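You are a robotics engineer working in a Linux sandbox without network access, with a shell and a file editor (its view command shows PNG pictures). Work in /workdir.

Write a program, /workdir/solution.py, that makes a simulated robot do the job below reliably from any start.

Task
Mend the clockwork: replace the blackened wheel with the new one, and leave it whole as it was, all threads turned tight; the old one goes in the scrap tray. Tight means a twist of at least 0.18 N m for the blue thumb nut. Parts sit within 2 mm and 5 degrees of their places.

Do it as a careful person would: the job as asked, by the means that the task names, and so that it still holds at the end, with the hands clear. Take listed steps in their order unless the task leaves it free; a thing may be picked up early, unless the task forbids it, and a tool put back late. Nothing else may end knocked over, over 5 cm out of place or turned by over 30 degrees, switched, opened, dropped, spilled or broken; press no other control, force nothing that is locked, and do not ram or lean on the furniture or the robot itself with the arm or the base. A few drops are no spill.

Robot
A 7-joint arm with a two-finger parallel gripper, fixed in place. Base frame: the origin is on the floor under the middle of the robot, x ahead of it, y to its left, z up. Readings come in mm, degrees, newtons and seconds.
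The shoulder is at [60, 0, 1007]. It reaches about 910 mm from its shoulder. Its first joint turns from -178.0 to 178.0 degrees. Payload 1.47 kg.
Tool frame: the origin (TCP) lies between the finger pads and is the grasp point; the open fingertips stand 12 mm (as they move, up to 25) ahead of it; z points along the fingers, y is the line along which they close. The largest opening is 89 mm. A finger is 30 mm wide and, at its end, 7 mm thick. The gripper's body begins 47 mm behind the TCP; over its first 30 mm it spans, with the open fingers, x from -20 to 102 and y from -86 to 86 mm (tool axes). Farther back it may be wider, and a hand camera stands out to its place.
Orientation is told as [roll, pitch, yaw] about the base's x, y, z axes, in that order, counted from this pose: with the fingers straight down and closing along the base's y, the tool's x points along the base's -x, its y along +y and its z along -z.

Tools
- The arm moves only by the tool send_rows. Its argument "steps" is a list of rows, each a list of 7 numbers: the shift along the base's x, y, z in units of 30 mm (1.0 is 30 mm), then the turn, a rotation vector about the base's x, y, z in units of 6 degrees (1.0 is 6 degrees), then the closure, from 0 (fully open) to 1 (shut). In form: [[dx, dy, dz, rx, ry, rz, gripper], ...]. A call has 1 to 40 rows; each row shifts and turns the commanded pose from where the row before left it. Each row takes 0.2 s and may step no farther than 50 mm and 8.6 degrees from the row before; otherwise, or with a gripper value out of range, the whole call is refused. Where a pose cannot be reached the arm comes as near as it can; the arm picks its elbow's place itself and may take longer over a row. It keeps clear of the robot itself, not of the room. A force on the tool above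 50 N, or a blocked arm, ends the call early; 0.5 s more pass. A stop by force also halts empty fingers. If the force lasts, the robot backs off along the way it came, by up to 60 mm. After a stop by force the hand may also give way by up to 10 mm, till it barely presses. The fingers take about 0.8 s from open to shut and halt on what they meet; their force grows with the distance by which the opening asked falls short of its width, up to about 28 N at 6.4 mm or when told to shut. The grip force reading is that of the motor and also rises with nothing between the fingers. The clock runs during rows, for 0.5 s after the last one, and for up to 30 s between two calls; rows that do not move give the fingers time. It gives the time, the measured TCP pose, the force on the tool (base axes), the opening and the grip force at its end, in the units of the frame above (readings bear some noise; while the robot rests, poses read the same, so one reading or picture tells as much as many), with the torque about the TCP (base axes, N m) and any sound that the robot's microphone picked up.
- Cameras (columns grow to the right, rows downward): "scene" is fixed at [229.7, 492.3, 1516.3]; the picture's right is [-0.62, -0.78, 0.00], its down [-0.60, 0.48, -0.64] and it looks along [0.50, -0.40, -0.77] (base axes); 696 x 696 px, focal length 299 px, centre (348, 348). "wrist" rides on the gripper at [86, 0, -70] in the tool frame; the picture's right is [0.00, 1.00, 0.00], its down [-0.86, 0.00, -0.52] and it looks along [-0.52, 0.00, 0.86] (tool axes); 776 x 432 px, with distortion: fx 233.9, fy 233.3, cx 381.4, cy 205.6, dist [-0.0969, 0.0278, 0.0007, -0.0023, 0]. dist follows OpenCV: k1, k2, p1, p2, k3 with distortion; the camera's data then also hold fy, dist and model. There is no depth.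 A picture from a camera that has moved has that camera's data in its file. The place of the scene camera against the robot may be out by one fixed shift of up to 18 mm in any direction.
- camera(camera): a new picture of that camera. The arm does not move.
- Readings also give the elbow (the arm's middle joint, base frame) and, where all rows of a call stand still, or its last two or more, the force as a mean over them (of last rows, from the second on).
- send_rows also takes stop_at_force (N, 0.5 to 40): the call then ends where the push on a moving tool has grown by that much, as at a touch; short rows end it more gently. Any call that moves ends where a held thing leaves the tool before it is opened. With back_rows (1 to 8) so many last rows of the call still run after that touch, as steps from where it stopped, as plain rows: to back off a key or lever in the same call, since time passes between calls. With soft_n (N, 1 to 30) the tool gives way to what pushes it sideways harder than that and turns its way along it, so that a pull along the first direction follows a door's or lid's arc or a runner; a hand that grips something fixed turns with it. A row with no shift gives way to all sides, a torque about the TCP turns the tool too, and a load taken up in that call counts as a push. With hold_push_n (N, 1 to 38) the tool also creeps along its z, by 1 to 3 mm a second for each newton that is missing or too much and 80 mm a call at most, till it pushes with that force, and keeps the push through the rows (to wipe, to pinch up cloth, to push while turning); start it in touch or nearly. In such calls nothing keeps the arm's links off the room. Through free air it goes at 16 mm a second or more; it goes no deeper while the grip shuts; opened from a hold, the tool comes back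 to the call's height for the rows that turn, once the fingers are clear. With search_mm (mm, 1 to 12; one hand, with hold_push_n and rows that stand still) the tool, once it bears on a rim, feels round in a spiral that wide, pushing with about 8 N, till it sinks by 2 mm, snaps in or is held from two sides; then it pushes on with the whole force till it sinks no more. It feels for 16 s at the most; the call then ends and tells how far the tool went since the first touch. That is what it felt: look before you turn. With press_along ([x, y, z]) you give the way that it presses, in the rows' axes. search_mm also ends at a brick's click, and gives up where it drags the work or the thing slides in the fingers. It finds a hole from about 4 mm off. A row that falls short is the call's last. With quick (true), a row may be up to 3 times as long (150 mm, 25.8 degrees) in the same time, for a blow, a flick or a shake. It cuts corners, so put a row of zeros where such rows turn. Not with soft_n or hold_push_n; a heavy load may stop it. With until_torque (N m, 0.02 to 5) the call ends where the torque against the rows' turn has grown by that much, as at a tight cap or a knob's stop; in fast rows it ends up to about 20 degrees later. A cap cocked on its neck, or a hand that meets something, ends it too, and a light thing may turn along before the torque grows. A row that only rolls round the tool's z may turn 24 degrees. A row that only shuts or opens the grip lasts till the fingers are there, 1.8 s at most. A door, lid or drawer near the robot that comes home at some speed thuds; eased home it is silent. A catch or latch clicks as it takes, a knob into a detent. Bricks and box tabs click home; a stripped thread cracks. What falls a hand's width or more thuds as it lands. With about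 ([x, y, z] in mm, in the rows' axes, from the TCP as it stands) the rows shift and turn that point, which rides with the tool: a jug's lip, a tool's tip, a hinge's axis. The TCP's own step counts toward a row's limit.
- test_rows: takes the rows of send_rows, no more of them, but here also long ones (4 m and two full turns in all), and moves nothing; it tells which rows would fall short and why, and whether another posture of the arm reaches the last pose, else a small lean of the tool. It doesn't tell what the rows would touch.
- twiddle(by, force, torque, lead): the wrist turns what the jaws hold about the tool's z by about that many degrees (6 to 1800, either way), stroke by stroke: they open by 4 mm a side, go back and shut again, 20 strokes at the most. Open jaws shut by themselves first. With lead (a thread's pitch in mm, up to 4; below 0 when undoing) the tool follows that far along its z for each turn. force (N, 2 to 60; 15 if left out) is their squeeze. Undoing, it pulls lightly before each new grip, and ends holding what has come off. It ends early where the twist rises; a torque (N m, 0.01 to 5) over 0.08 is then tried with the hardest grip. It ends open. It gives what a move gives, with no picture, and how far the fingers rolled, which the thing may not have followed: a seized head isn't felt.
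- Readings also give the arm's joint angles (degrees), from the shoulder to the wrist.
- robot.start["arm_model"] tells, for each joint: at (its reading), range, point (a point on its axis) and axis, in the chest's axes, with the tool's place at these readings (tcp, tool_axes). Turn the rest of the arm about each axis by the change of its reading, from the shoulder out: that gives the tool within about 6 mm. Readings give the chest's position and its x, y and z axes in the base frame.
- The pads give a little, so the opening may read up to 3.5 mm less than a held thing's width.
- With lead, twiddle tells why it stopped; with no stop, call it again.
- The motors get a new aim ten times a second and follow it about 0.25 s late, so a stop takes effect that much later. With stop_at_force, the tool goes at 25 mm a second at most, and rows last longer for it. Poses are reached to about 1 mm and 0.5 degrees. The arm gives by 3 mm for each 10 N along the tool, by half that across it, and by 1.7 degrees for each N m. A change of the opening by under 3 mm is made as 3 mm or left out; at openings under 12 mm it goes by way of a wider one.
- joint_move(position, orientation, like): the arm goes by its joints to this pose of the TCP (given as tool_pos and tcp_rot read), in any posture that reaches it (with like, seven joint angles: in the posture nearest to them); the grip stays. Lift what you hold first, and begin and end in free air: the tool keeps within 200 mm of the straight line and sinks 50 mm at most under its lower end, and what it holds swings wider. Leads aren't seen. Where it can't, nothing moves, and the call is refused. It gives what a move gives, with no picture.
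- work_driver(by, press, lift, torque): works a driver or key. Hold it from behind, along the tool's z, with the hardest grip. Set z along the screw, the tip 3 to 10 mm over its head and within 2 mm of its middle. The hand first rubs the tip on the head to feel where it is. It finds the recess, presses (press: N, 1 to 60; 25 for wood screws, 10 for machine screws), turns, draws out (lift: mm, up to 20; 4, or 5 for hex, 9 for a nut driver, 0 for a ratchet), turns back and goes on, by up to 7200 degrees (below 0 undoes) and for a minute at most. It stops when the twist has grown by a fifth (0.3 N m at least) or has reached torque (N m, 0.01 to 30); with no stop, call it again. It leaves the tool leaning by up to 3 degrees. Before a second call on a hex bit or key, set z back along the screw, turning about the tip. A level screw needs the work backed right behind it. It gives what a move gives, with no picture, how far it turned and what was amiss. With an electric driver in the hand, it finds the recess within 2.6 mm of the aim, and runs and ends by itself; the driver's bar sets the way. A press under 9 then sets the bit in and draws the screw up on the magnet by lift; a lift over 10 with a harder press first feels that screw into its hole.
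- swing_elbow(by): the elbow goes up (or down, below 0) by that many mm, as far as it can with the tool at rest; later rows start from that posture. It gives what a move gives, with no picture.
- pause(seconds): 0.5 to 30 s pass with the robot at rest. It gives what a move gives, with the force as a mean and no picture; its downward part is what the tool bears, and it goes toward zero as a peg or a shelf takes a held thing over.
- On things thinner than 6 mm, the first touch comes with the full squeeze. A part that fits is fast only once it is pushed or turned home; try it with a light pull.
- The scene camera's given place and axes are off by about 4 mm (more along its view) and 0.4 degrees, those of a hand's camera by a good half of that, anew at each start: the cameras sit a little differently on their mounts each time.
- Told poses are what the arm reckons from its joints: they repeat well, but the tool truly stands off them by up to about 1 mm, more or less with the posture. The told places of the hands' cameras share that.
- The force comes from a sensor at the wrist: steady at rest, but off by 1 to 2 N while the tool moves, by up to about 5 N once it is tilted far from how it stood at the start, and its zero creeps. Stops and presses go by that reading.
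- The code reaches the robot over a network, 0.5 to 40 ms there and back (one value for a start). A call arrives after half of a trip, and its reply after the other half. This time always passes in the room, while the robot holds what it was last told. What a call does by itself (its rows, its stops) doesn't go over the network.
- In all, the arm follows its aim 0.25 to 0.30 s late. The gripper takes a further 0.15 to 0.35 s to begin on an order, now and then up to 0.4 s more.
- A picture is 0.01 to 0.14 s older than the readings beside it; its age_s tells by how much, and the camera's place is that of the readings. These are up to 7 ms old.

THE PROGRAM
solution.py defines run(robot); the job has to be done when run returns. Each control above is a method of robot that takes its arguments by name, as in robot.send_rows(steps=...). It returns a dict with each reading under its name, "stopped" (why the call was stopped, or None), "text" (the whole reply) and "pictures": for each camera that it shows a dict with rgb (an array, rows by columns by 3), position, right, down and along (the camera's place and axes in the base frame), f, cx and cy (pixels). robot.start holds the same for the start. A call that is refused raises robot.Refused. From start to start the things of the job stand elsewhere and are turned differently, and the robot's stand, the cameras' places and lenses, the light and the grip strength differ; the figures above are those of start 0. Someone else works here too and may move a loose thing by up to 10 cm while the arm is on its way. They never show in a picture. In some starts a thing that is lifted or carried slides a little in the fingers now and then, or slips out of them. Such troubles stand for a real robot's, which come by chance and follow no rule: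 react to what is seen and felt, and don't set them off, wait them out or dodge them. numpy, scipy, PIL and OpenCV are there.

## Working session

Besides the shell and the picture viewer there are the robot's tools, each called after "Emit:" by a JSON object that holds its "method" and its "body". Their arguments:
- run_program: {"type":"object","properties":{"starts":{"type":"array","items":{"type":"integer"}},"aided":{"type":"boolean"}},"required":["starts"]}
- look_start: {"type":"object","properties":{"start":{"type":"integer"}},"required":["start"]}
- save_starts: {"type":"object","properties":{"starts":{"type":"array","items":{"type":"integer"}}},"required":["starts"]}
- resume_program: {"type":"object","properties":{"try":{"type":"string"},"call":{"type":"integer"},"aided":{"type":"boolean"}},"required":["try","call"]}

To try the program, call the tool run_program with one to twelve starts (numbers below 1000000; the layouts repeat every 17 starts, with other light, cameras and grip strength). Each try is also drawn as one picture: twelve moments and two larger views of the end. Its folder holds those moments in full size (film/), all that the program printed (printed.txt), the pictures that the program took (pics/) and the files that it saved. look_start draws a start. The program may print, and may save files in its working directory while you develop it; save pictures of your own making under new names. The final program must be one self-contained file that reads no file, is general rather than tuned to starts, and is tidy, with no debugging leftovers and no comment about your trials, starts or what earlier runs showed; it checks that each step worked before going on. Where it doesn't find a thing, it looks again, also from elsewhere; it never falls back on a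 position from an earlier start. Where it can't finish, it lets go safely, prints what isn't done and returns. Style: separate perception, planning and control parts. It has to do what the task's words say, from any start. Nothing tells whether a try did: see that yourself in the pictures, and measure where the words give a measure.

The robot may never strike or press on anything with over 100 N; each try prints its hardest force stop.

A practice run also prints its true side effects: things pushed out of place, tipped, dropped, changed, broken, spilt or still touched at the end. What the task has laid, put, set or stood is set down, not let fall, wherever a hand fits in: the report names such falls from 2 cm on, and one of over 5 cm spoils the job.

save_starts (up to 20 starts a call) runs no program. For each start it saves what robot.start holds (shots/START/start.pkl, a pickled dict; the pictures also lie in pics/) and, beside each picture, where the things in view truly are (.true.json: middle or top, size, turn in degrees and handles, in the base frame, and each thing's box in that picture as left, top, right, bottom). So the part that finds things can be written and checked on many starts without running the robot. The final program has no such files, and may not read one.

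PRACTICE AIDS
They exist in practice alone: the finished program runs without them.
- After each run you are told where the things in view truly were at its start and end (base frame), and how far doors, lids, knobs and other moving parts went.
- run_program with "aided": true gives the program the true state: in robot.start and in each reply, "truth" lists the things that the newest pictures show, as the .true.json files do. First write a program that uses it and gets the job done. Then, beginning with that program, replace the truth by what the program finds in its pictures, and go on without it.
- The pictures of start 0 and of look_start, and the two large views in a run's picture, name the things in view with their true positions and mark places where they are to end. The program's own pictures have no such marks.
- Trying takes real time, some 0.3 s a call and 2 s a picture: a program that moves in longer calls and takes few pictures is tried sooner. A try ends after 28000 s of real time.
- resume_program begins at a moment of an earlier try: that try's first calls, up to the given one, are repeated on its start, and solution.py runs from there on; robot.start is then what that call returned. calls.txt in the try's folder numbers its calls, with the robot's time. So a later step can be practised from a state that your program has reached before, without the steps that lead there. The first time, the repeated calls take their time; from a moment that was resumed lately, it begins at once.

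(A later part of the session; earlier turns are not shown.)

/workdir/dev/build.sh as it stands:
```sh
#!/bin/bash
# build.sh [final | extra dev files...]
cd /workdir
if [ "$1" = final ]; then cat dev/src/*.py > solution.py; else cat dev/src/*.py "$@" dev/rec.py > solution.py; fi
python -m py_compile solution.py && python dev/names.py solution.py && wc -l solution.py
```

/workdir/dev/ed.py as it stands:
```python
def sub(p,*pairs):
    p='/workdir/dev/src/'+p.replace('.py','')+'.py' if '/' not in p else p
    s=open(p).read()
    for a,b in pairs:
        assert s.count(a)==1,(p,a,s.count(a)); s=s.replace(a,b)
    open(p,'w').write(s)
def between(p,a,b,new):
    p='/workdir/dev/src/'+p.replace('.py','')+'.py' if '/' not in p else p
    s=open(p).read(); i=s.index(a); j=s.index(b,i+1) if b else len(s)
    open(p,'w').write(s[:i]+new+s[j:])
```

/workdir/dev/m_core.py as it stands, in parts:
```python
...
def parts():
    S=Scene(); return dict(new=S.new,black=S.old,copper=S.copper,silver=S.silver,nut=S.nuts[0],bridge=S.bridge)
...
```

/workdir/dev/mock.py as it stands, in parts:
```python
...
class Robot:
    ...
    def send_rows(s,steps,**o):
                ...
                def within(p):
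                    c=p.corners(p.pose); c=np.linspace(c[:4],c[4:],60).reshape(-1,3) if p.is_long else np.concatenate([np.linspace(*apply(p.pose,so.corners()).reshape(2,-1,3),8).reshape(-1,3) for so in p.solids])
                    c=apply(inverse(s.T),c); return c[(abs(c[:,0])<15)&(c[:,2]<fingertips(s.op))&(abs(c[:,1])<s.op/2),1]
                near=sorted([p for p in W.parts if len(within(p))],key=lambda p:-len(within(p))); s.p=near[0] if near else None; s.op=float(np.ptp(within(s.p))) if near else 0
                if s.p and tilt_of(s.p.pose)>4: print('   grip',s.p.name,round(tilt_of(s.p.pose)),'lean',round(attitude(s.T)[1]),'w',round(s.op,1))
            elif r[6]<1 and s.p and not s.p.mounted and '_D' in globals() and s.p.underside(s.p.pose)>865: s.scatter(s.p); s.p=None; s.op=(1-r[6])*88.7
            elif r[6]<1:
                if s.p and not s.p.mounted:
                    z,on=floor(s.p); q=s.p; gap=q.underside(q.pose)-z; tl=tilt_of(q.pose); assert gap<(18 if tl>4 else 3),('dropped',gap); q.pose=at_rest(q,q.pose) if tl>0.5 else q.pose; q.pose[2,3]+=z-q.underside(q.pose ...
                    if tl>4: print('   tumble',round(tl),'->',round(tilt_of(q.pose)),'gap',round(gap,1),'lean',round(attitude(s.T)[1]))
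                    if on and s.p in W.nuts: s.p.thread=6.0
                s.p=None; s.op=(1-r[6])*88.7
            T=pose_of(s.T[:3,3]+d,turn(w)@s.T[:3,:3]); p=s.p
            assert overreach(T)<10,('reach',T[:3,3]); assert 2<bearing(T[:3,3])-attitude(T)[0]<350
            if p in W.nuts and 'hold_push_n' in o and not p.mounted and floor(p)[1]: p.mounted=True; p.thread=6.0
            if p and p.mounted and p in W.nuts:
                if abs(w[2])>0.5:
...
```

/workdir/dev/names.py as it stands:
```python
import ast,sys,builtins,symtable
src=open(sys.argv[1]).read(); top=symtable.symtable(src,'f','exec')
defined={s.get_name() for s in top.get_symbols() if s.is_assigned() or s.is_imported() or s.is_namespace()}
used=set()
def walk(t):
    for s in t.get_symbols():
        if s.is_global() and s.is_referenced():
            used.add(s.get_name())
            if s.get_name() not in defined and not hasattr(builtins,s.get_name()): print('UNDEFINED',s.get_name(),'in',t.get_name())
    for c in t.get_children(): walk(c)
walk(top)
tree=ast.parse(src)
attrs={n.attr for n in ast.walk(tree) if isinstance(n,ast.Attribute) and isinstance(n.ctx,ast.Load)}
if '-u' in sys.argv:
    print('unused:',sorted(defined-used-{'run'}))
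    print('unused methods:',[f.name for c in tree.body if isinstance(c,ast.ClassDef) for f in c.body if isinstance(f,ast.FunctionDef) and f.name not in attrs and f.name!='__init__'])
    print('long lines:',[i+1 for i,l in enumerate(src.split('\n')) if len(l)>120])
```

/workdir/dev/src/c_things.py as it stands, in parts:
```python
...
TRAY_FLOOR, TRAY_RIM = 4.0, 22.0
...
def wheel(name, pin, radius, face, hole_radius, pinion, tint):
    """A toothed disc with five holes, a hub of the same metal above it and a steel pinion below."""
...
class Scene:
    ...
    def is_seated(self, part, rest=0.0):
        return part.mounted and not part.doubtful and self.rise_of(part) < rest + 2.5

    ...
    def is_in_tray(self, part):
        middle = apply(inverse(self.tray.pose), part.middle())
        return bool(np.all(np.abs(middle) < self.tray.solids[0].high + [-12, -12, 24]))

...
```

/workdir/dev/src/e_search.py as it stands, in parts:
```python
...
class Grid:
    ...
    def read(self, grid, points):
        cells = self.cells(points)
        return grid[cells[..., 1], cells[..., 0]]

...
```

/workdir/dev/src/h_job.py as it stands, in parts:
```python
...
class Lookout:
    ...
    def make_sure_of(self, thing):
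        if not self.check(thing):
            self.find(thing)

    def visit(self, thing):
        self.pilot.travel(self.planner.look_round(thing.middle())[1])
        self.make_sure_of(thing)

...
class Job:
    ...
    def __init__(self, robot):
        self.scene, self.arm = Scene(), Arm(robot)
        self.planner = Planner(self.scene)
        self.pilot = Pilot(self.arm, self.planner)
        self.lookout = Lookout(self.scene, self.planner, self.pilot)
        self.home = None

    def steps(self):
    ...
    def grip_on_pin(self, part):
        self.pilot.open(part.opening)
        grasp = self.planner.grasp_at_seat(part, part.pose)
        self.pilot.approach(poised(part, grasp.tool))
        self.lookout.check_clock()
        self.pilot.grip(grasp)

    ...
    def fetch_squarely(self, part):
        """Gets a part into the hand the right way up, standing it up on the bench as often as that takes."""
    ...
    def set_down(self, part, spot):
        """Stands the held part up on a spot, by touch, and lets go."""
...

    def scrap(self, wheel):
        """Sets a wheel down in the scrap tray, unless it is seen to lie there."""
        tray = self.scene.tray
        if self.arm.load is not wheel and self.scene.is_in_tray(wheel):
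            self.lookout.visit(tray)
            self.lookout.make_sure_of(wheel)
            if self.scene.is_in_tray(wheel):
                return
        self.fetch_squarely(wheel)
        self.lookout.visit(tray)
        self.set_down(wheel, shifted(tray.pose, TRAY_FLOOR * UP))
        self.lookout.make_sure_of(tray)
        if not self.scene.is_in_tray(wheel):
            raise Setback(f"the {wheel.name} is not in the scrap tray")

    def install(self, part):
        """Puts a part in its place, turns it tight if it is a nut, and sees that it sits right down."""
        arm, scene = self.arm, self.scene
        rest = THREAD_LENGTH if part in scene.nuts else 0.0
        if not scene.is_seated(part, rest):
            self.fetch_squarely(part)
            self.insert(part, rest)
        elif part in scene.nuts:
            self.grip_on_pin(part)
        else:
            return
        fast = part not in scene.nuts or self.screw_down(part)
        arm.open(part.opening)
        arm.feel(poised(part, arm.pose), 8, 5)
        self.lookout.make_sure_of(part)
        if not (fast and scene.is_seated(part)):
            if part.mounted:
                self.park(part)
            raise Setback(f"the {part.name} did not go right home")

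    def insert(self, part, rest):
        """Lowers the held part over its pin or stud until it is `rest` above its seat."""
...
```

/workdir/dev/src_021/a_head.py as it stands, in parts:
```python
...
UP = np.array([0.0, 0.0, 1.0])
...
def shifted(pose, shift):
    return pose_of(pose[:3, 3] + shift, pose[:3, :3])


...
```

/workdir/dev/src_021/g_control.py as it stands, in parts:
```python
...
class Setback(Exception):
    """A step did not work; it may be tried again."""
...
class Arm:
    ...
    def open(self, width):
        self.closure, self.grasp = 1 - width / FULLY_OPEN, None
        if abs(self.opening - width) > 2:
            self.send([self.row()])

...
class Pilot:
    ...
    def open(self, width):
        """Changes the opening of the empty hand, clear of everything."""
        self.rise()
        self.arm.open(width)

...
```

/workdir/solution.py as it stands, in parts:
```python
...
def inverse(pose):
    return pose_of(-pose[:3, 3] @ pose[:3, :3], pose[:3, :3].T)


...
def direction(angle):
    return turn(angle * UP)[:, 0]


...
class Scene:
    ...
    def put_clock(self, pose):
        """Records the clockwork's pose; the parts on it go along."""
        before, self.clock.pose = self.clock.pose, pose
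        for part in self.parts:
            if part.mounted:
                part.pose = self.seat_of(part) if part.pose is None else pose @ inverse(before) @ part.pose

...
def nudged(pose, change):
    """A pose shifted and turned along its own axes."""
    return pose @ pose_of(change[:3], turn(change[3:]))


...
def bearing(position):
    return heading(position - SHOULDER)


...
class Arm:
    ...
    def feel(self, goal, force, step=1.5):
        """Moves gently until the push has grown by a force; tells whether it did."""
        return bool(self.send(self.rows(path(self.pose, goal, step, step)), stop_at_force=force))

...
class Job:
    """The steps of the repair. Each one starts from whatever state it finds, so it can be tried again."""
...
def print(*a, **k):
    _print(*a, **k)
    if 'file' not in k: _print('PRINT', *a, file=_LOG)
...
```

Emit:
{"method": "run_program", "body": {"starts": [400,401,402,403,404,405,406,407], "aided": true}}

```text
start 400: the program ran to its end; ended at 835 s after 464 calls; force stops 0; side effects: none; picture: runs/022_start400/film.png
truly, at the start (base frame, mm): clockwork plate middle [705.0, -20.0, 817.0], turned -2.0 degrees; new wheel middle [516.0, 48.0, 796.0], turned -124.0 degrees; copper third wheel middle [704.0, -50.0, 821.0], turned -2.0 degrees; silver escape wheel middle [736.0, -52.0, 821.0], turned -2.0 degrees; brass bridge middle [704.0, -50.0, 841.0], turned -2.0 degrees; blue thumb nut middle [632.0, -48.0, 851.0], turned -2.0 degrees; blue thumb nut middle [776.0, -53.0, 851.0], turned -2.0 degrees; blackened wheel middle [672.0, -49.0, 821.0], turned -2.0 degrees; clock scrap top [442.0, 173.0, 784.0], turned -37.0 degrees; wheel stand middle [506.0, 96.0, 791.0], turned -135.0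 degrees; scrap tray middle [442.0, 173.0, 791.0], turned -37.0 degrees; flux remover pad middle [435.0, 364.0, 795.0], turned -45.0 degrees; relay middle [668.0, 258.0, 790.0], turned -30.0 degrees; sponge middle [279.0, 350.0, 796.0], turned -25.0 degrees; small motor middle [739.0, 159.0, 798.0], turned -45.0 degrees; capacitor middle [718.0, 223.0, 795.0], turned -45.0 degrees
truly, at the end (base frame, mm): clockwork plate middle [674.0, -20.0, 817.0], turned -3.0 degrees; new wheel middle [516.0, 48.0, 796.0], turned -124.0 degrees; copper third wheel middle [676.0, 149.0, 795.0], turned -43.0 degrees; silver escape wheel middle [588.0, 141.0, 795.0], turned -41.0 degrees; brass bridge middle [701.0, 86.0, 784.0], turned 170.0 degrees; blue thumb nut middle [573.0, 75.0, 786.0], turned 79.0 degrees; blue thumb nut middle [547.0, 197.0, 786.0], turned -24.0 degrees; blackened wheel middle [442.0, 174.0, 799.0], turned -21.0 degrees; clock scrap top [441.0, 174.0, 784.0], turned -38.0 degrees; relay middle [668.0, 258.0, 790.0], turned -30.0 degrees; scrap tray middle [441.0, 174.0, 791.0], turned -38.0 degrees; wheel stand middle [506.0, 96.0, 791.0], turned -135.0 degrees; suspect relay middle [654.0, 329.0, 790.0], turned -55.0 degrees; capacitor middle [718.0, 223.0, 795.0], turned -45.0 degrees; flux remover pad middle [435.0, 364.0, 795.0], turned -45.0 degrees; small motor middle [739.0, 159.0, 798.0], turned -45.0 degrees
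truly, parts that move: battery tester test key slides from 0 (shut) to 3 (open) mm: -0 at the start, -0 to -0 on the way, -0 at the end; repair bench left top drawer slides from 0 (shut) to 384 (open) mm: 0 at the start, 0 to 0 on the way, 0 at the end; parts meter test key slides from 0 (shut) to 3 (open) mm: -0 at the start, -0 to -0 on the way, -0 at the end
DEV leave False
Setback: the first thumb nut slipped out of the fingers (DEV).
Setback: the bridge slipped out of the fingers (DEV).
Setback: the blackened wheel slipped out of the fingers (DEV).
The clockwork is mended, and the blackened wheel lies in the scrap tray.

start 401: the program ran to its end; ended at 671 s after 390 calls; force stops 0; side effects: clock worn was dropped, not set down; picture: runs/022_start401/film.png
truly, at the start (base frame, mm): clockwork plate middle [673.0, 119.0, 817.0], turned -24.0 degrees; new wheel middle [547.0, 296.0, 795.0], turned -35.0 degrees; copper third wheel middle [661.0, 92.0, 821.0], turned -24.0 degrees; silver escape wheel middle [690.0, 79.0, 821.0], turned -24.0 degrees; brass bridge middle [661.0, 92.0, 841.0], turned -24.0 degrees; blue thumb nut middle [595.0, 120.0, 851.0], turned -24.0 degrees; blue thumb nut middle [727.0, 63.0, 851.0], turned -24.0 degrees; blackened wheel middle [632.0, 104.0, 821.0], turned -24.0 degrees; clock scrap top [445.0, 339.0, 784.0], turned -45.0 degrees; wheel stand middle [506.0, 237.0, 791.0], turned -135.0 degrees; scrap tray middle [445.0, 339.0, 791.0], turned -45.0 degrees; flux remover pad middle [435.0, 506.0, 795.0], turned -45.0 degrees; sponge middle [279.0, 491.0, 796.0], turned -25.0 degrees; relay middle [668.0, 400.0, 790.0], turned -30.0 degrees; small motor middle [739.0, 301.0, 798.0], turned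 -45.0 degrees; capacitor middle [718.0, 364.0, 795.0], turned -45.0 degrees
truly, at the end (base frame, mm): clockwork plate middle [672.0, 118.0, 817.0], turned -24.0 degrees; new wheel middle [547.0, 296.0, 795.0], turned -35.0 degrees; copper third wheel middle [627.0, 260.0, 795.0], turned -134.0 degrees; silver escape wheel middle [571.0, 205.0, 795.0], turned -45.0 degrees; brass bridge middle [676.0, 301.0, 784.0], turned -60.0 degrees; blue thumb nut middle [594.0, 350.0, 786.0], turned -56.0 degrees; blue thumb nut middle [539.0, 373.0, 786.0], turned -38.0 degrees; blackened wheel middle [442.0, 339.0, 799.0], turned -50.0 degrees; clock scrap top [442.0, 339.0, 784.0], turned -44.0 degrees; scrap tray middle [442.0, 339.0, 791.0], turned -44.0 degrees; flux remover pad middle [435.0, 506.0, 795.0], turned -45.0 degrees; wheel stand middle [506.0, 237.0, 791.0], turned -135.0 degrees; sponge middle [279.0, 491.0, 796.0], turned -25.0 degrees; relay middle [668.0, 400.0, 790.0], turned -30.0 degrees; suspect relay middle [654.0, 470.0, 790.0], turned -55.0 degrees; faulty circuit board middle [551.0, 580.0, 790.0], turned -45.0 degrees
truly, parts that move: parts meter test key slides from 0 (shut) to 3 (open) mm: -0 at the start, -0 to -0 on the way, -0 at the end; repair bench left top drawer slides from 0 (shut) to 384 (open) mm: 0 at the start, 0 to 0 on the way, 0 at the end; battery tester test key slides from 0 (shut) to 3 (open) mm: -0 at the start, -0 to -0 on the way, -0 at the end
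DEV leave True
Setback: the first thumb nut slipped out of the fingers (DEV).
Setback: the copper wheel slipped out of the fingers (DEV).
Setback: the blackened wheel slipped out of the fingers (DEV).
The clockwork is mended, and the blackened wheel lies in the scrap tray.

start 402: the program ran to its end; ended at 823 s after 463 calls; force stops 0; side effects: none; picture: runs/022_start402/film.png
truly, at the start (base frame, mm): clockwork plate middle [667.0, -21.0, 817.0], turned -21.0 degrees; new wheel middle [560.0, 146.0, 795.0], turned -145.0 degrees; copper third wheel middle [656.0, -49.0, 821.0], turned -21.0 degrees; silver escape wheel middle [686.0, -60.0, 821.0], turned -21.0 degrees; brass bridge middle [656.0, -49.0, 841.0], turned -21.0 degrees; blue thumb nut middle [589.0, -23.0, 851.0], turned -21.0 degrees; blue thumb nut middle [723.0, -75.0, 851.0], turned -21.0 degrees; blackened wheel middle [626.0, -37.0, 821.0], turned -21.0 degrees; clock scrap top [445.0, 198.0, 784.0], turned -45.0 degrees
truly, at the end (base frame, mm): clockwork plate middle [667.0, -21.0, 817.0], turned -21.0 degrees; new wheel middle [560.0, 146.0, 795.0], turned -145.0 degrees; copper third wheel middle [668.0, 163.0, 795.0], turned -60.0 degrees; silver escape wheel middle [612.0, 211.0, 795.0], turned -45.0 degrees; brass bridge middle [740.0, 67.0, 784.0], turned -30.0 degrees; blue thumb nut middle [573.0, 75.0, 786.0], turned -62.0 degrees; blue thumb nut middle [548.0, 219.0, 786.0], turned -44.0 degrees; blackened wheel middle [447.0, 199.0, 799.0], turned -41.0 degrees; clock scrap top [446.0, 199.0, 784.0], turned -45.0 degrees; scrap tray middle [446.0, 199.0, 791.0], turned -45.0 degrees; relay middle [668.0, 258.0, 790.0], turned -30.0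 degrees; suspect relay middle [654.0, 329.0, 790.0], turned -55.0 degrees; flux remover pad middle [435.0, 364.0, 795.0], turned -45.0 degrees; wheel stand middle [506.0, 95.0, 791.0], turned -135.0 degrees; capacitor middle [718.0, 223.0, 795.0], turned -45.0 degrees; faulty circuit board middle [552.0, 438.0, 790.0], turned -45.0 degrees
truly, parts that move: parts meter test key slides from 0 (shut) to 3 (open) mm: -0 at the start, -0 to -0 on the way, -0 at the end; battery tester test key slides from 0 (shut) to 3 (open) mm: -0 at the start, -0 to -0 on the way, -0 at the end; repair bench left top drawer slides from 0 (shut) to 384 (open) mm: 0 at the start, 0 to 0 on the way, 0 at the end
DEV leave False
Setback: the first thumb nut slipped out of the fingers (DEV).
Setback: the bridge slipped out of the fingers (DEV).
Setback: the blackened wheel slipped out of the fingers (DEV).
The clockwork is mended, and the blackened wheel lies in the scrap tray.

start 403: the program ran to its end; ended at 810 s after 447 calls; force stops 0; side effects: clock worn was dropped, not set down; picture: runs/022_start403/film.png
truly, at the start (base frame, mm): clockwork plate middle [717.0, 174.0, 817.0], turned -37.0 degrees; new wheel middle [604.0, 301.0, 795.0], turned 46.0 degrees; copper third wheel middle [700.0, 150.0, 821.0], turned -37.0 degrees; silver escape wheel middle [725.0, 131.0, 821.0], turned -37.0 degrees; brass bridge middle [700.0, 150.0, 841.0], turned -37.0 degrees; blue thumb nut middle [642.0, 193.0, 851.0], turned -37.0 degrees; blue thumb nut middle [758.0, 107.0, 851.0], turned -37.0 degrees; blackened wheel middle [674.0, 169.0, 821.0], turned -37.0 degrees; clock scrap top [445.0, 339.0, 784.0], turned -45.0 degrees; wheel stand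 middle [506.0, 237.0, 791.0], turned -135.0 degrees; scrap tray middle [445.0, 339.0, 791.0], turned -45.0 degrees; sponge middle [279.0, 491.0, 796.0], turned -25.0 degrees
truly, at the end (base frame, mm): clockwork plate middle [702.0, 167.0, 817.0], turned -37.0 degrees; new wheel middle [604.0, 301.0, 795.0], turned 46.0 degrees; copper third wheel middle [579.0, 220.0, 795.0], turned -44.0 degrees; silver escape wheel middle [540.0, 372.0, 795.0], turned -30.0 degrees; brass bridge middle [604.0, 388.0, 784.0], turned -40.0 degrees; blue thumb nut middle [547.0, 316.0, 786.0], turned -104.0 degrees; blue thumb nut middle [740.0, 36.0, 786.0], turned 48.0 degrees; blackened wheel middle [459.0, 321.0, 803.0], turned -50.0 degrees; clock scrap top [445.0, 339.0, 784.0], turned -46.0 degrees; scrap tray middle [445.0, 339.0, 791.0], turned -46.0 degrees; flux remover pad middle [435.0, 506.0, 795.0], turned -45.0 degrees; wheel stand middle [506.0, 237.0, 791.0], turned -135.0 degrees; sponge middle [279.0, 491.0, 796.0], turned -25.0 degrees; relay middle [668.0, 400.0, 790.0], turned -30.0 degrees; suspect relay middle [654.0, 470.0, 790.0], turned -55.0 degrees; faulty circuit board middle [551.0, 580.0, 790.0], turned -45.0 degrees
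truly, parts that move: parts meter test key slides from 0 (shut) to 3 (open) mm: -0 at the start, -0 to -0 on the way, -0 at the end; battery tester test key slides from 0 (shut) to 3 (open) mm: -0 at the start, -0 to -0 on the way, -0 at the end; repair bench left top drawer slides from 0 (shut) to 384 (open) mm: 0 at the start, 0 to 0 on the way, 0 at the end
DEV leave True
Setback: the first thumb nut slipped out of the fingers (DEV).
Setback: the fingers did not get down to the first thumb nut.
Setback: the fingers did not get down to the first thumb nut.
Setback: the bridge slipped out of the fingers (DEV).
Setback: the blackened wheel slipped out of the fingers (DEV).
The clockwork is mended, and the blackened wheel lies in the scrap tray.

start 404: the program ran to its end; ended at 837 s after 476 calls; force stops 0; side effects: none; picture: runs/022_start404/film.png
truly, at the start (base frame, mm): clockwork plate middle [735.0, 62.0, 817.0], turned -25.0 degrees; new wheel middle [562.0, 130.0, 795.0], turned 139.0 degrees; copper third wheel middle [722.0, 35.0, 821.0], turned -25.0 degrees; silver escape wheel middle [751.0, 21.0, 821.0], turned -25.0 degrees; brass bridge middle [722.0, 35.0, 841.0], turned -25.0 degrees; blue thumb nut middle [657.0, 65.0, 851.0], turned -25.0 degrees; blue thumb nut middle [788.0, 5.0, 851.0], turned -25.0 degrees; blackened wheel middle [693.0, 48.0, 821.0], turned -25.0 degrees; clock scrap top [410.0, 304.0, 784.0], turned -45.0 degrees
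truly, at the end (base frame, mm): clockwork plate middle [697.0, 85.0, 817.0], turned -25.0 degrees; new wheel middle [562.0, 130.0, 795.0], turned 139.0 degrees; copper third wheel middle [556.0, 204.0, 795.0], turned -72.0 degrees; silver escape wheel middle [626.0, 293.0, 795.0], turned -45.0 degrees; brass bridge middle [675.0, 212.0, 784.0], turned -20.0 degrees; blue thumb nut middle [613.0, 187.0, 786.0], turned 23.0 degrees; blue thumb nut middle [539.0, 269.0, 786.0], turned -45.0 degrees; blackened wheel middle [412.0, 305.0, 799.0], turned -58.0 degrees; clock scrap top [411.0, 305.0, 784.0], turned -45.0 degrees; scrap tray middle [411.0, 305.0, 791.0], turned -45.0 degrees; flux remover pad middle [399.0, 470.0, 795.0], turned -45.0 degrees; wheel stand middle [470.0, 202.0, 791.0], turned -135.0 degrees; relay middle [633.0, 364.0, 790.0], turned -30.0 degrees; suspect relay middle [619.0, 435.0, 790.0], turned -55.0 degrees; faulty circuit board middle [516.0, 545.0, 790.0], turned -45.0 degrees; silicone mat middle [516.0, 545.0, 782.0], turned -45.0 degrees
truly, parts that move: parts meter test key slides from 0 (shut) to 3 (open) mm: -0 at the start, -0 to -0 on the way, -0 at the end; battery charger power switch slides from 0 (shut) to 12 (open) mm: 0 at the start, 0 to 0 on the way, 0 at the end; battery tester test key slides from 0 (shut) to 3 (open) mm: -0 at the start, -0 to -0 on the way, -0 at the end; repair bench left top drawer slides from 0 (shut) to 384 (open) mm: 0 at the start, 0 to 0 on the way, 0 at the end
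DEV leave False
Setback: the first thumb nut slipped out of the fingers (DEV).
Setback: the fingers did not get down to the first thumb nut.
Setback: the copper wheel slipped out of the fingers (DEV).
Setback: the blackened wheel slipped out of the fingers (DEV).
The clockwork is mended, and the blackened wheel lies in the scrap tray.

start 405: the program ran to its end; ended at 999 s after 526 calls; force stops 0; side effects: none; picture: runs/022_start405/film.png
truly, at the start (base frame, mm): clockwork plate middle [723.0, 154.0, 817.0], turned -94.0 degrees; new wheel middle [593.0, 350.0, 795.0], turned 165.0 degrees; copper third wheel middle [693.0, 156.0, 821.0], turned -94.0 degrees; silver escape wheel middle [690.0, 124.0, 821.0], turned -94.0 degrees; brass bridge middle [693.0, 156.0, 841.0], turned -94.0 degrees; blue thumb nut middle [698.0, 228.0, 851.0], turned -94.0 degrees; blue thumb nut middle [687.0, 84.0, 851.0], turned -94.0 degrees; blackened wheel middle [695.0, 188.0, 821.0], turned -94.0 degrees; clock scrap top [445.0, 410.0, 784.0], turned -45.0 degrees
truly, at the end (base frame, mm): clockwork plate middle [721.0, 154.0, 817.0], turned -94.0 degrees; new wheel middle [593.0, 350.0, 795.0], turned 165.0 degrees; copper third wheel middle [619.0, 237.0, 795.0], turned -45.0 degrees; silver escape wheel middle [659.0, 341.0, 795.0], turned -57.0 degrees; brass bridge middle [652.0, 285.0, 784.0], turned -10.0 degrees; blue thumb nut middle [576.0, 412.0, 786.0], turned 40.0 degrees; blue thumb nut middle [539.0, 453.0, 786.0], turned -104.0 degrees; blackened wheel middle [446.0, 410.0, 799.0], turned 1.0 degrees; clock scrap top [444.0, 409.0, 784.0], turned -45.0 degrees; scrap tray middle [444.0, 409.0, 791.0], turned -45.0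 degrees; wheel stand middle [506.0, 308.0, 791.0], turned -135.0 degrees; flux remover pad middle [435.0, 576.0, 795.0], turned -45.0 degrees; sponge middle [279.0, 562.0, 796.0], turned -25.0 degrees; relay middle [668.0, 470.0, 790.0], turned -30.0 degrees; suspect relay middle [654.0, 541.0, 790.0], turned -55.0 degrees; capacitor middle [718.0, 435.0, 795.0], turned -45.0 degrees
truly, parts that move: battery tester test key slides from 0 (shut) to 3 (open) mm: -0 at the start, -0 to -0 on the way, -0 at the end; parts meter test key slides from 0 (shut) to 3 (open) mm: -0 at the start, -0 to -0 on the way, -0 at the end; repair bench left top drawer slides from 0 (shut) to 384 (open) mm: 0 at the start, 0 to 0 on the way, 0 at the end
DEV leave False
Setback: the first thumb nut slipped out of the fingers (DEV).
Setback: the bridge slipped out of the fingers.
Setback: the bridge slipped out of the fingers.
Setback: the silver wheel slipped out of the fingers (DEV).
Setback: the blackened wheel slipped out of the fingers (DEV).
The clockwork is mended, and the blackened wheel lies in the scrap tray.

start 406: the program ran to its end; ended at 693 s after 384 calls; force stops 0; side effects: clock worn was dropped, not set down; picture: runs/022_start406/film.png
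truly, at the start (base frame, mm): clockwork plate middle [698.0, 78.0, 817.0], turned -18.0 degrees; new wheel middle [634.0, 272.0, 795.0], turned -67.0 degrees; copper third wheel middle [688.0, 50.0, 821.0], turned -18.0 degrees; silver escape wheel middle [719.0, 39.0, 821.0], turned -18.0 degrees; brass bridge middle [688.0, 50.0, 841.0], turned -18.0 degrees; blue thumb nut middle [620.0, 72.0, 851.0], turned -18.0 degrees; blue thumb nut middle [757.0, 27.0, 851.0], turned -18.0 degrees; blackened wheel middle [658.0, 60.0, 821.0], turned -18.0 degrees; clock scrap top [481.0, 304.0, 784.0], turned -45.0 degrees; wheel stand middle [541.0, 202.0, 791.0], turned -135.0 degrees; scrap tray middle [481.0, 304.0, 791.0], turned -45.0 degrees
truly, at the end (base frame, mm): clockwork plate middle [698.0, 78.0, 817.0], turned -18.0 degrees; new wheel middle [634.0, 272.0, 795.0], turned -67.0 degrees; copper third wheel middle [628.0, 205.0, 795.0], turned -45.0 degrees; silver escape wheel middle [587.0, 325.0, 795.0], turned -45.0 degrees; brass bridge middle [708.0, 236.0, 784.0], turned -70.0 degrees; blue thumb nut middle [651.0, 340.0, 786.0], turned -17.0 degrees; blue thumb nut middle [547.0, 358.0, 786.0], turned 0.0 degrees; blackened wheel middle [471.0, 311.0, 799.0], turned -54.0 degrees; clock scrap top [480.0, 304.0, 784.0], turned -44.0 degrees; scrap tray middle [480.0, 304.0, 791.0], turned -44.0 degrees; flux remover pad middle [470.0, 470.0, 795.0], turned -45.0 degrees; wheel stand middle [541.0, 202.0, 791.0], turned -135.0 degrees; sponge middle [315.0, 456.0, 796.0], turned -25.0 degrees; relay middle [704.0, 364.0, 790.0], turned -30.0 degrees; suspect relay middle [689.0, 435.0, 790.0], turned -55.0 degrees; faulty circuit board middle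 [587.0, 545.0, 790.0], turned -45.0 degrees
truly, parts that move: parts meter test key slides from 0 (shut) to 3 (open) mm: -0 at the start, -0 to -0 on the way, -0 at the end; battery tester test key slides from 0 (shut) to 3 (open) mm: -0 at the start, -0 to -0 on the way, -0 at the end; repair bench left top drawer slides from 0 (shut) to 384 (open) mm: 0 at the start, 0 to 0 on the way, 0 at the end
DEV leave True
Setback: the first thumb nut slipped out of the fingers (DEV).
Setback: the bridge slipped out of the fingers (DEV).
Setback: the blackened wheel slipped out of the fingers (DEV).
The clockwork is mended, and the blackened wheel lies in the scrap tray.

start 407: the program ran to its end; ended at 727 s after 411 calls; force stops 0; side effects: clock worn was dropped, not set down; picture: runs/022_start407/film.png
truly, at the start (base frame, mm): clockwork plate middle [737.0, 178.0, 817.0], turned -14.0 degrees; new wheel middle [595.0, 394.0, 795.0], turned 20.0 degrees; copper third wheel middle [730.0, 149.0, 821.0], turned -14.0 degrees; silver escape wheel middle [761.0, 141.0, 821.0], turned -14.0 degrees; brass bridge middle [730.0, 149.0, 841.0], turned -14.0 degrees; blue thumb nut middle [660.0, 166.0, 851.0], turned -14.0 degrees; blue thumb nut middle [799.0, 131.0, 851.0], turned -14.0 degrees; blackened wheel middle [699.0, 156.0, 821.0], turned -14.0 degrees; clock scrap top [445.0, 410.0, 784.0], turned -45.0 degrees
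truly, at the end (base frame, mm): clockwork plate middle [670.0, 180.0, 817.0], turned -13.0 degrees; new wheel middle [595.0, 394.0, 795.0], turned 20.0 degrees; copper third wheel middle [557.0, 460.0, 795.0], turned -31.0 degrees; silver escape wheel middle [574.0, 284.0, 795.0], turned -45.0 degrees; brass bridge middle [692.0, 276.0, 784.0], turned -20.0 degrees; blue thumb nut middle [654.0, 341.0, 786.0], turned -22.0 degrees; blue thumb nut middle [493.0, 483.0, 786.0], turned 31.0 degrees; blackened wheel middle [433.0, 398.0, 799.0], turned -20.0 degrees; clock scrap top [444.0, 409.0, 784.0], turned -45.0 degrees; scrap tray middle [444.0, 409.0, 791.0], turned -45.0 degrees; wheel stand middle [506.0, 308.0, 791.0], turned -135.0 degrees; flux remover pad middle [435.0, 576.0, 795.0], turned -45.0 degrees; sponge middle [279.0, 562.0, 796.0], turned -25.0 degrees; relay middle [668.0, 470.0, 790.0], turned -30.0 degrees; suspect relay middle [654.0, 541.0, 790.0], turned -55.0 degrees; solder reel middle [392.0, 689.0, 794.0], turned -45.0 degrees
truly, parts that move: parts meter test key slides from 0 (shut) to 3 (open) mm: -0 at the start, -0 to -0 on the way, -0 at the end; repair bench left top drawer slides from 0 (shut) to 384 (open) mm: 0 at the start, 0 to 0 on the way, 0 at the end; battery tester test key slides from 0 (shut) to 3 (open) mm: -0 at the start, -0 to -0 on the way, -0 at the end
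DEV leave True
Setback: the first thumb nut slipped out of the fingers (DEV).
Setback: the bridge slipped out of the fingers (DEV).
Setback: the blackened wheel slipped out of the fingers (DEV).
The clockwork is mended, and the blackened wheel lies in the scrap tray.
```

```bash
cd /workdir
cat > /tmp/e1.py <<'EOF'
exec(open('/workdir/dev/ed.py').read())
between('h_job','    def scrap(self','    def install','''    def scrap(self, wheel):
        """Sets a wheel down in the scrap tray, even if it has fallen in; once that is done, sees that it is there."""
        tray = self.scene.tray
        if self.scrapped:
            self.lookout.visit(tray)
            self.lookout.make_sure_of(wheel)
        else:
            self.fetch_squarely(wheel)
            self.lookout.visit(tray)
            self.set_down(wheel, shifted(tray.pose, TRAY_FLOOR * UP))
            self.lookout.make_sure_of(tray)
        self.scrapped = self.scene.is_in_tray(wheel)
        if not self.scrapped:
            raise Setback(f"the {wheel.name} is not in the scrap tray")

''')
sub('h_job',('        self.home = None\n','        self.home, self.scrapped = None, False\n'),
('''        if not scene.is_seated(part, rest):
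            self.fetch_squarely(part)
            self.insert(part, rest)
        elif part in scene.nuts:
            self.grip_on_pin(part)
        else:
            return
''','''        if part in scene.nuts and scene.is_seated(part, rest):
            self.grip_on_pin(part)
        else:
            self.fetch_squarely(part)
            self.insert(part, rest)
'''))
EOF
python /tmp/e1.py; cat runs/01[0-9]_start*/printed.txt runs/02[0-9]_start*/printed.txt 2>/dev/null | grep "Setback" | grep -v DEV | sort | uniq -c | sort -rn | head -50; grep -l "RECORD scrap\|RECORD clockwork" runs/02*/log.txt
```

```text
     25 Setback: the spot for the copper wheel is not clear.
     19 Setback: a move fell short (out of reach).
     17 Setback: the fingers missed the bridge.
     17 Setback: the fingers did not get down to the second thumb nut.
     17 Setback: the copper wheel does not go on.
     14 Setback: the fingers did not get down to the silver wheel.
     12 Setback: the silver wheel is not where it was.
     12 Setback: the bridge is not where it was.
     10 Setback: the fingers did not get down to the first thumb nut.
      9 Setback: the spot for the silver wheel is not clear.
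      9 Setback: the first thumb nut has turned in the fingers.
      9 Setback: the fingers missed the new wheel.
      9 Setback: the copper wheel is not where it was.
      9 Setback: something is in the hand's way.
      8 Setback: the first thumb nut slipped out of the fingers.
      7 Setback: the first thumb nut does not get tight.
      7 Setback: the fingers met something on their way to the second thumb nut.
      7 Setback: the copper wheel slipped out of the fingers.
      6 Setback: the new wheel is not where it was.
      6 Setback: the fingers met something on their way to the bridge.
      6 Setback: the clockwork did not slide all the way.
      5 Setback: the first thumb nut is not where it was.
      5 Setback: the fingers missed the first thumb nut.
      5 Setback: the bridge slipped out of the fingers.
      4 Setback: the spot for the new wheel is not clear.
      4 Setback: the silver wheel slipped out of the fingers.
      4 Setback: the fingers met something on their way to the silver wheel.
      4 Setback: the fingers met something on their way to the copper wheel.
      4 Setback: the copper wheel has turned in the fingers.
      4 Setback: the copper wheel did not go right home.
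      3 Setback: the spot for the second thumb nut is not clear.
      3 Setback: the spot for the first thumb nut is not clear.
      3 Setback: the silver wheel is not in its place.
      3 Setback: the second thumb nut is not where it was.
      3 Setback: the blackened wheel slipped out of the fingers.
      2 Setback: the silver wheel does not sit right down.
      2 Setback: the second thumb nut slipped out of the fingers.
      2 Setback: the fingers missed the second thumb nut.
      2 Setback: the fingers met something on their way to the first thumb nut.
      2 Setback: the fingers did not get down to the copper wheel.
      2 <run_path>.Setback: a move fell short: None
      2     raise Setback(f"a move fell short: {stopped}")
      1 Setback: the silver wheel did not go right home.
      1 Setback: the place is out of the arm's reach.
      1 Setback: the new wheel slipped out of the fingers.
      1 Setback: the new wheel does not go on.
      1 Setback: the first thumb nut will not stand up.
      1 Setback: the fingers did not get down to the bridge.
      1 Setback: the clockwork has moved.
runs/020_start205/log.txt
```

```bash
cd /workdir; cat > dev/x_move.py <<'EOF'


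# ---- DEV: the tray / clockwork are not where they are believed to be; a part falls on its own pin ----
_D = dict(done=set())
_steps0 = Job.steps
def _steps(self):
    k = int(self.arm.robot.start['pictures']['wrist']['rgb'].astype(np.int64).sum()) % 100000
    rng = _D['rng'] = np.random.default_rng(k); S = self.scene
    _D['clock'] = {('park', S.parts[rng.integers(2, 7)]), ('install', S.parts[rng.integers(1, 7)])}
    _D['drop'] = S.parts[rng.integers(1, 5)]
    return _steps0(self)
Job.steps = _steps
def _off(pose, most, spin):
    rng = _D['rng']; return shifted(nudged(pose, [0, 0, 0, 0, 0, rng.uniform(-spin, spin)]), rng.uniform(15, most) * direction(rng.uniform(90, 270) + bearing(pose[:3, 3])))
_persist0 = Job.persist
def _p0(self, action, part, **k):
    S = self.scene
    if (action.__name__, part) in _D['clock']:
        S.put_clock(_off(S.clock.pose, 80, 10)); print('DEV clock shifted', action.__name__, part.name)
    if action.__name__ == 'scrap':
        new = _off(S.tray.pose, 100, 25)
        if self.scrapped: part.pose = new @ inverse(S.tray.pose) @ part.pose
        S.tray.pose = new; print('DEV tray shifted')
    return _persist0(self, action, part, **k)
Job.persist = _p0
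_work_down0 = Job.work_down
def work_down(self, goal, home):
    arm, part = self.arm, self.arm.load
    if part is _D['drop'] and part not in _D['done']:
        _D['done'].add(part); arm.feel(shifted(arm.pose, -8 * UP), 3); arm.open(part.opening)
        raise Setback(f"the {part.name} slipped out of the fingers (DEV)")
    return _work_down0(self, goal, home)
Job.work_down = work_down
EOF
dev/build.sh final; python dev/names.py solution.py -u; python dev/mock.py 12 3 0.003 | tail -3; dev/build.sh dev/x_move.py; sed -i "s/assert gap<(18 if tl>4 else 3),('dropped',gap)/assert gap<(18 if tl>4 else 3) or '_D' in globals(),('dropped',gap)/" dev/mock.py; python dev/mock.py 1 1 0 | tail -22
```

```text
1990 solution.py
unused: []
unused methods: []
long lines: []
The second thumb nut took a twist of 0.45 N m.
The clockwork is mended, and the blackened wheel lies in the scrap tray.
END t 698 [] True [-29, -29] [ 0. -0.]
2107 solution.py
DEV clock shifted park second thumb nut
Setback: the clockwork has moved.
DEV tray shifted
Setback: the bridge slipped out of the fingers (DEV).
DEV clock shifted install first thumb nut
Setback: the clockwork has moved.
The first thumb nut took a twist of 0.45 N m.
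The second thumb nut took a twist of 0.45 N m.
DEV tray shifted
The clockwork is mended, and the blackened wheel lies in the scrap tray.
END t 747 [] True [-29, -29] [0. 0.]
```

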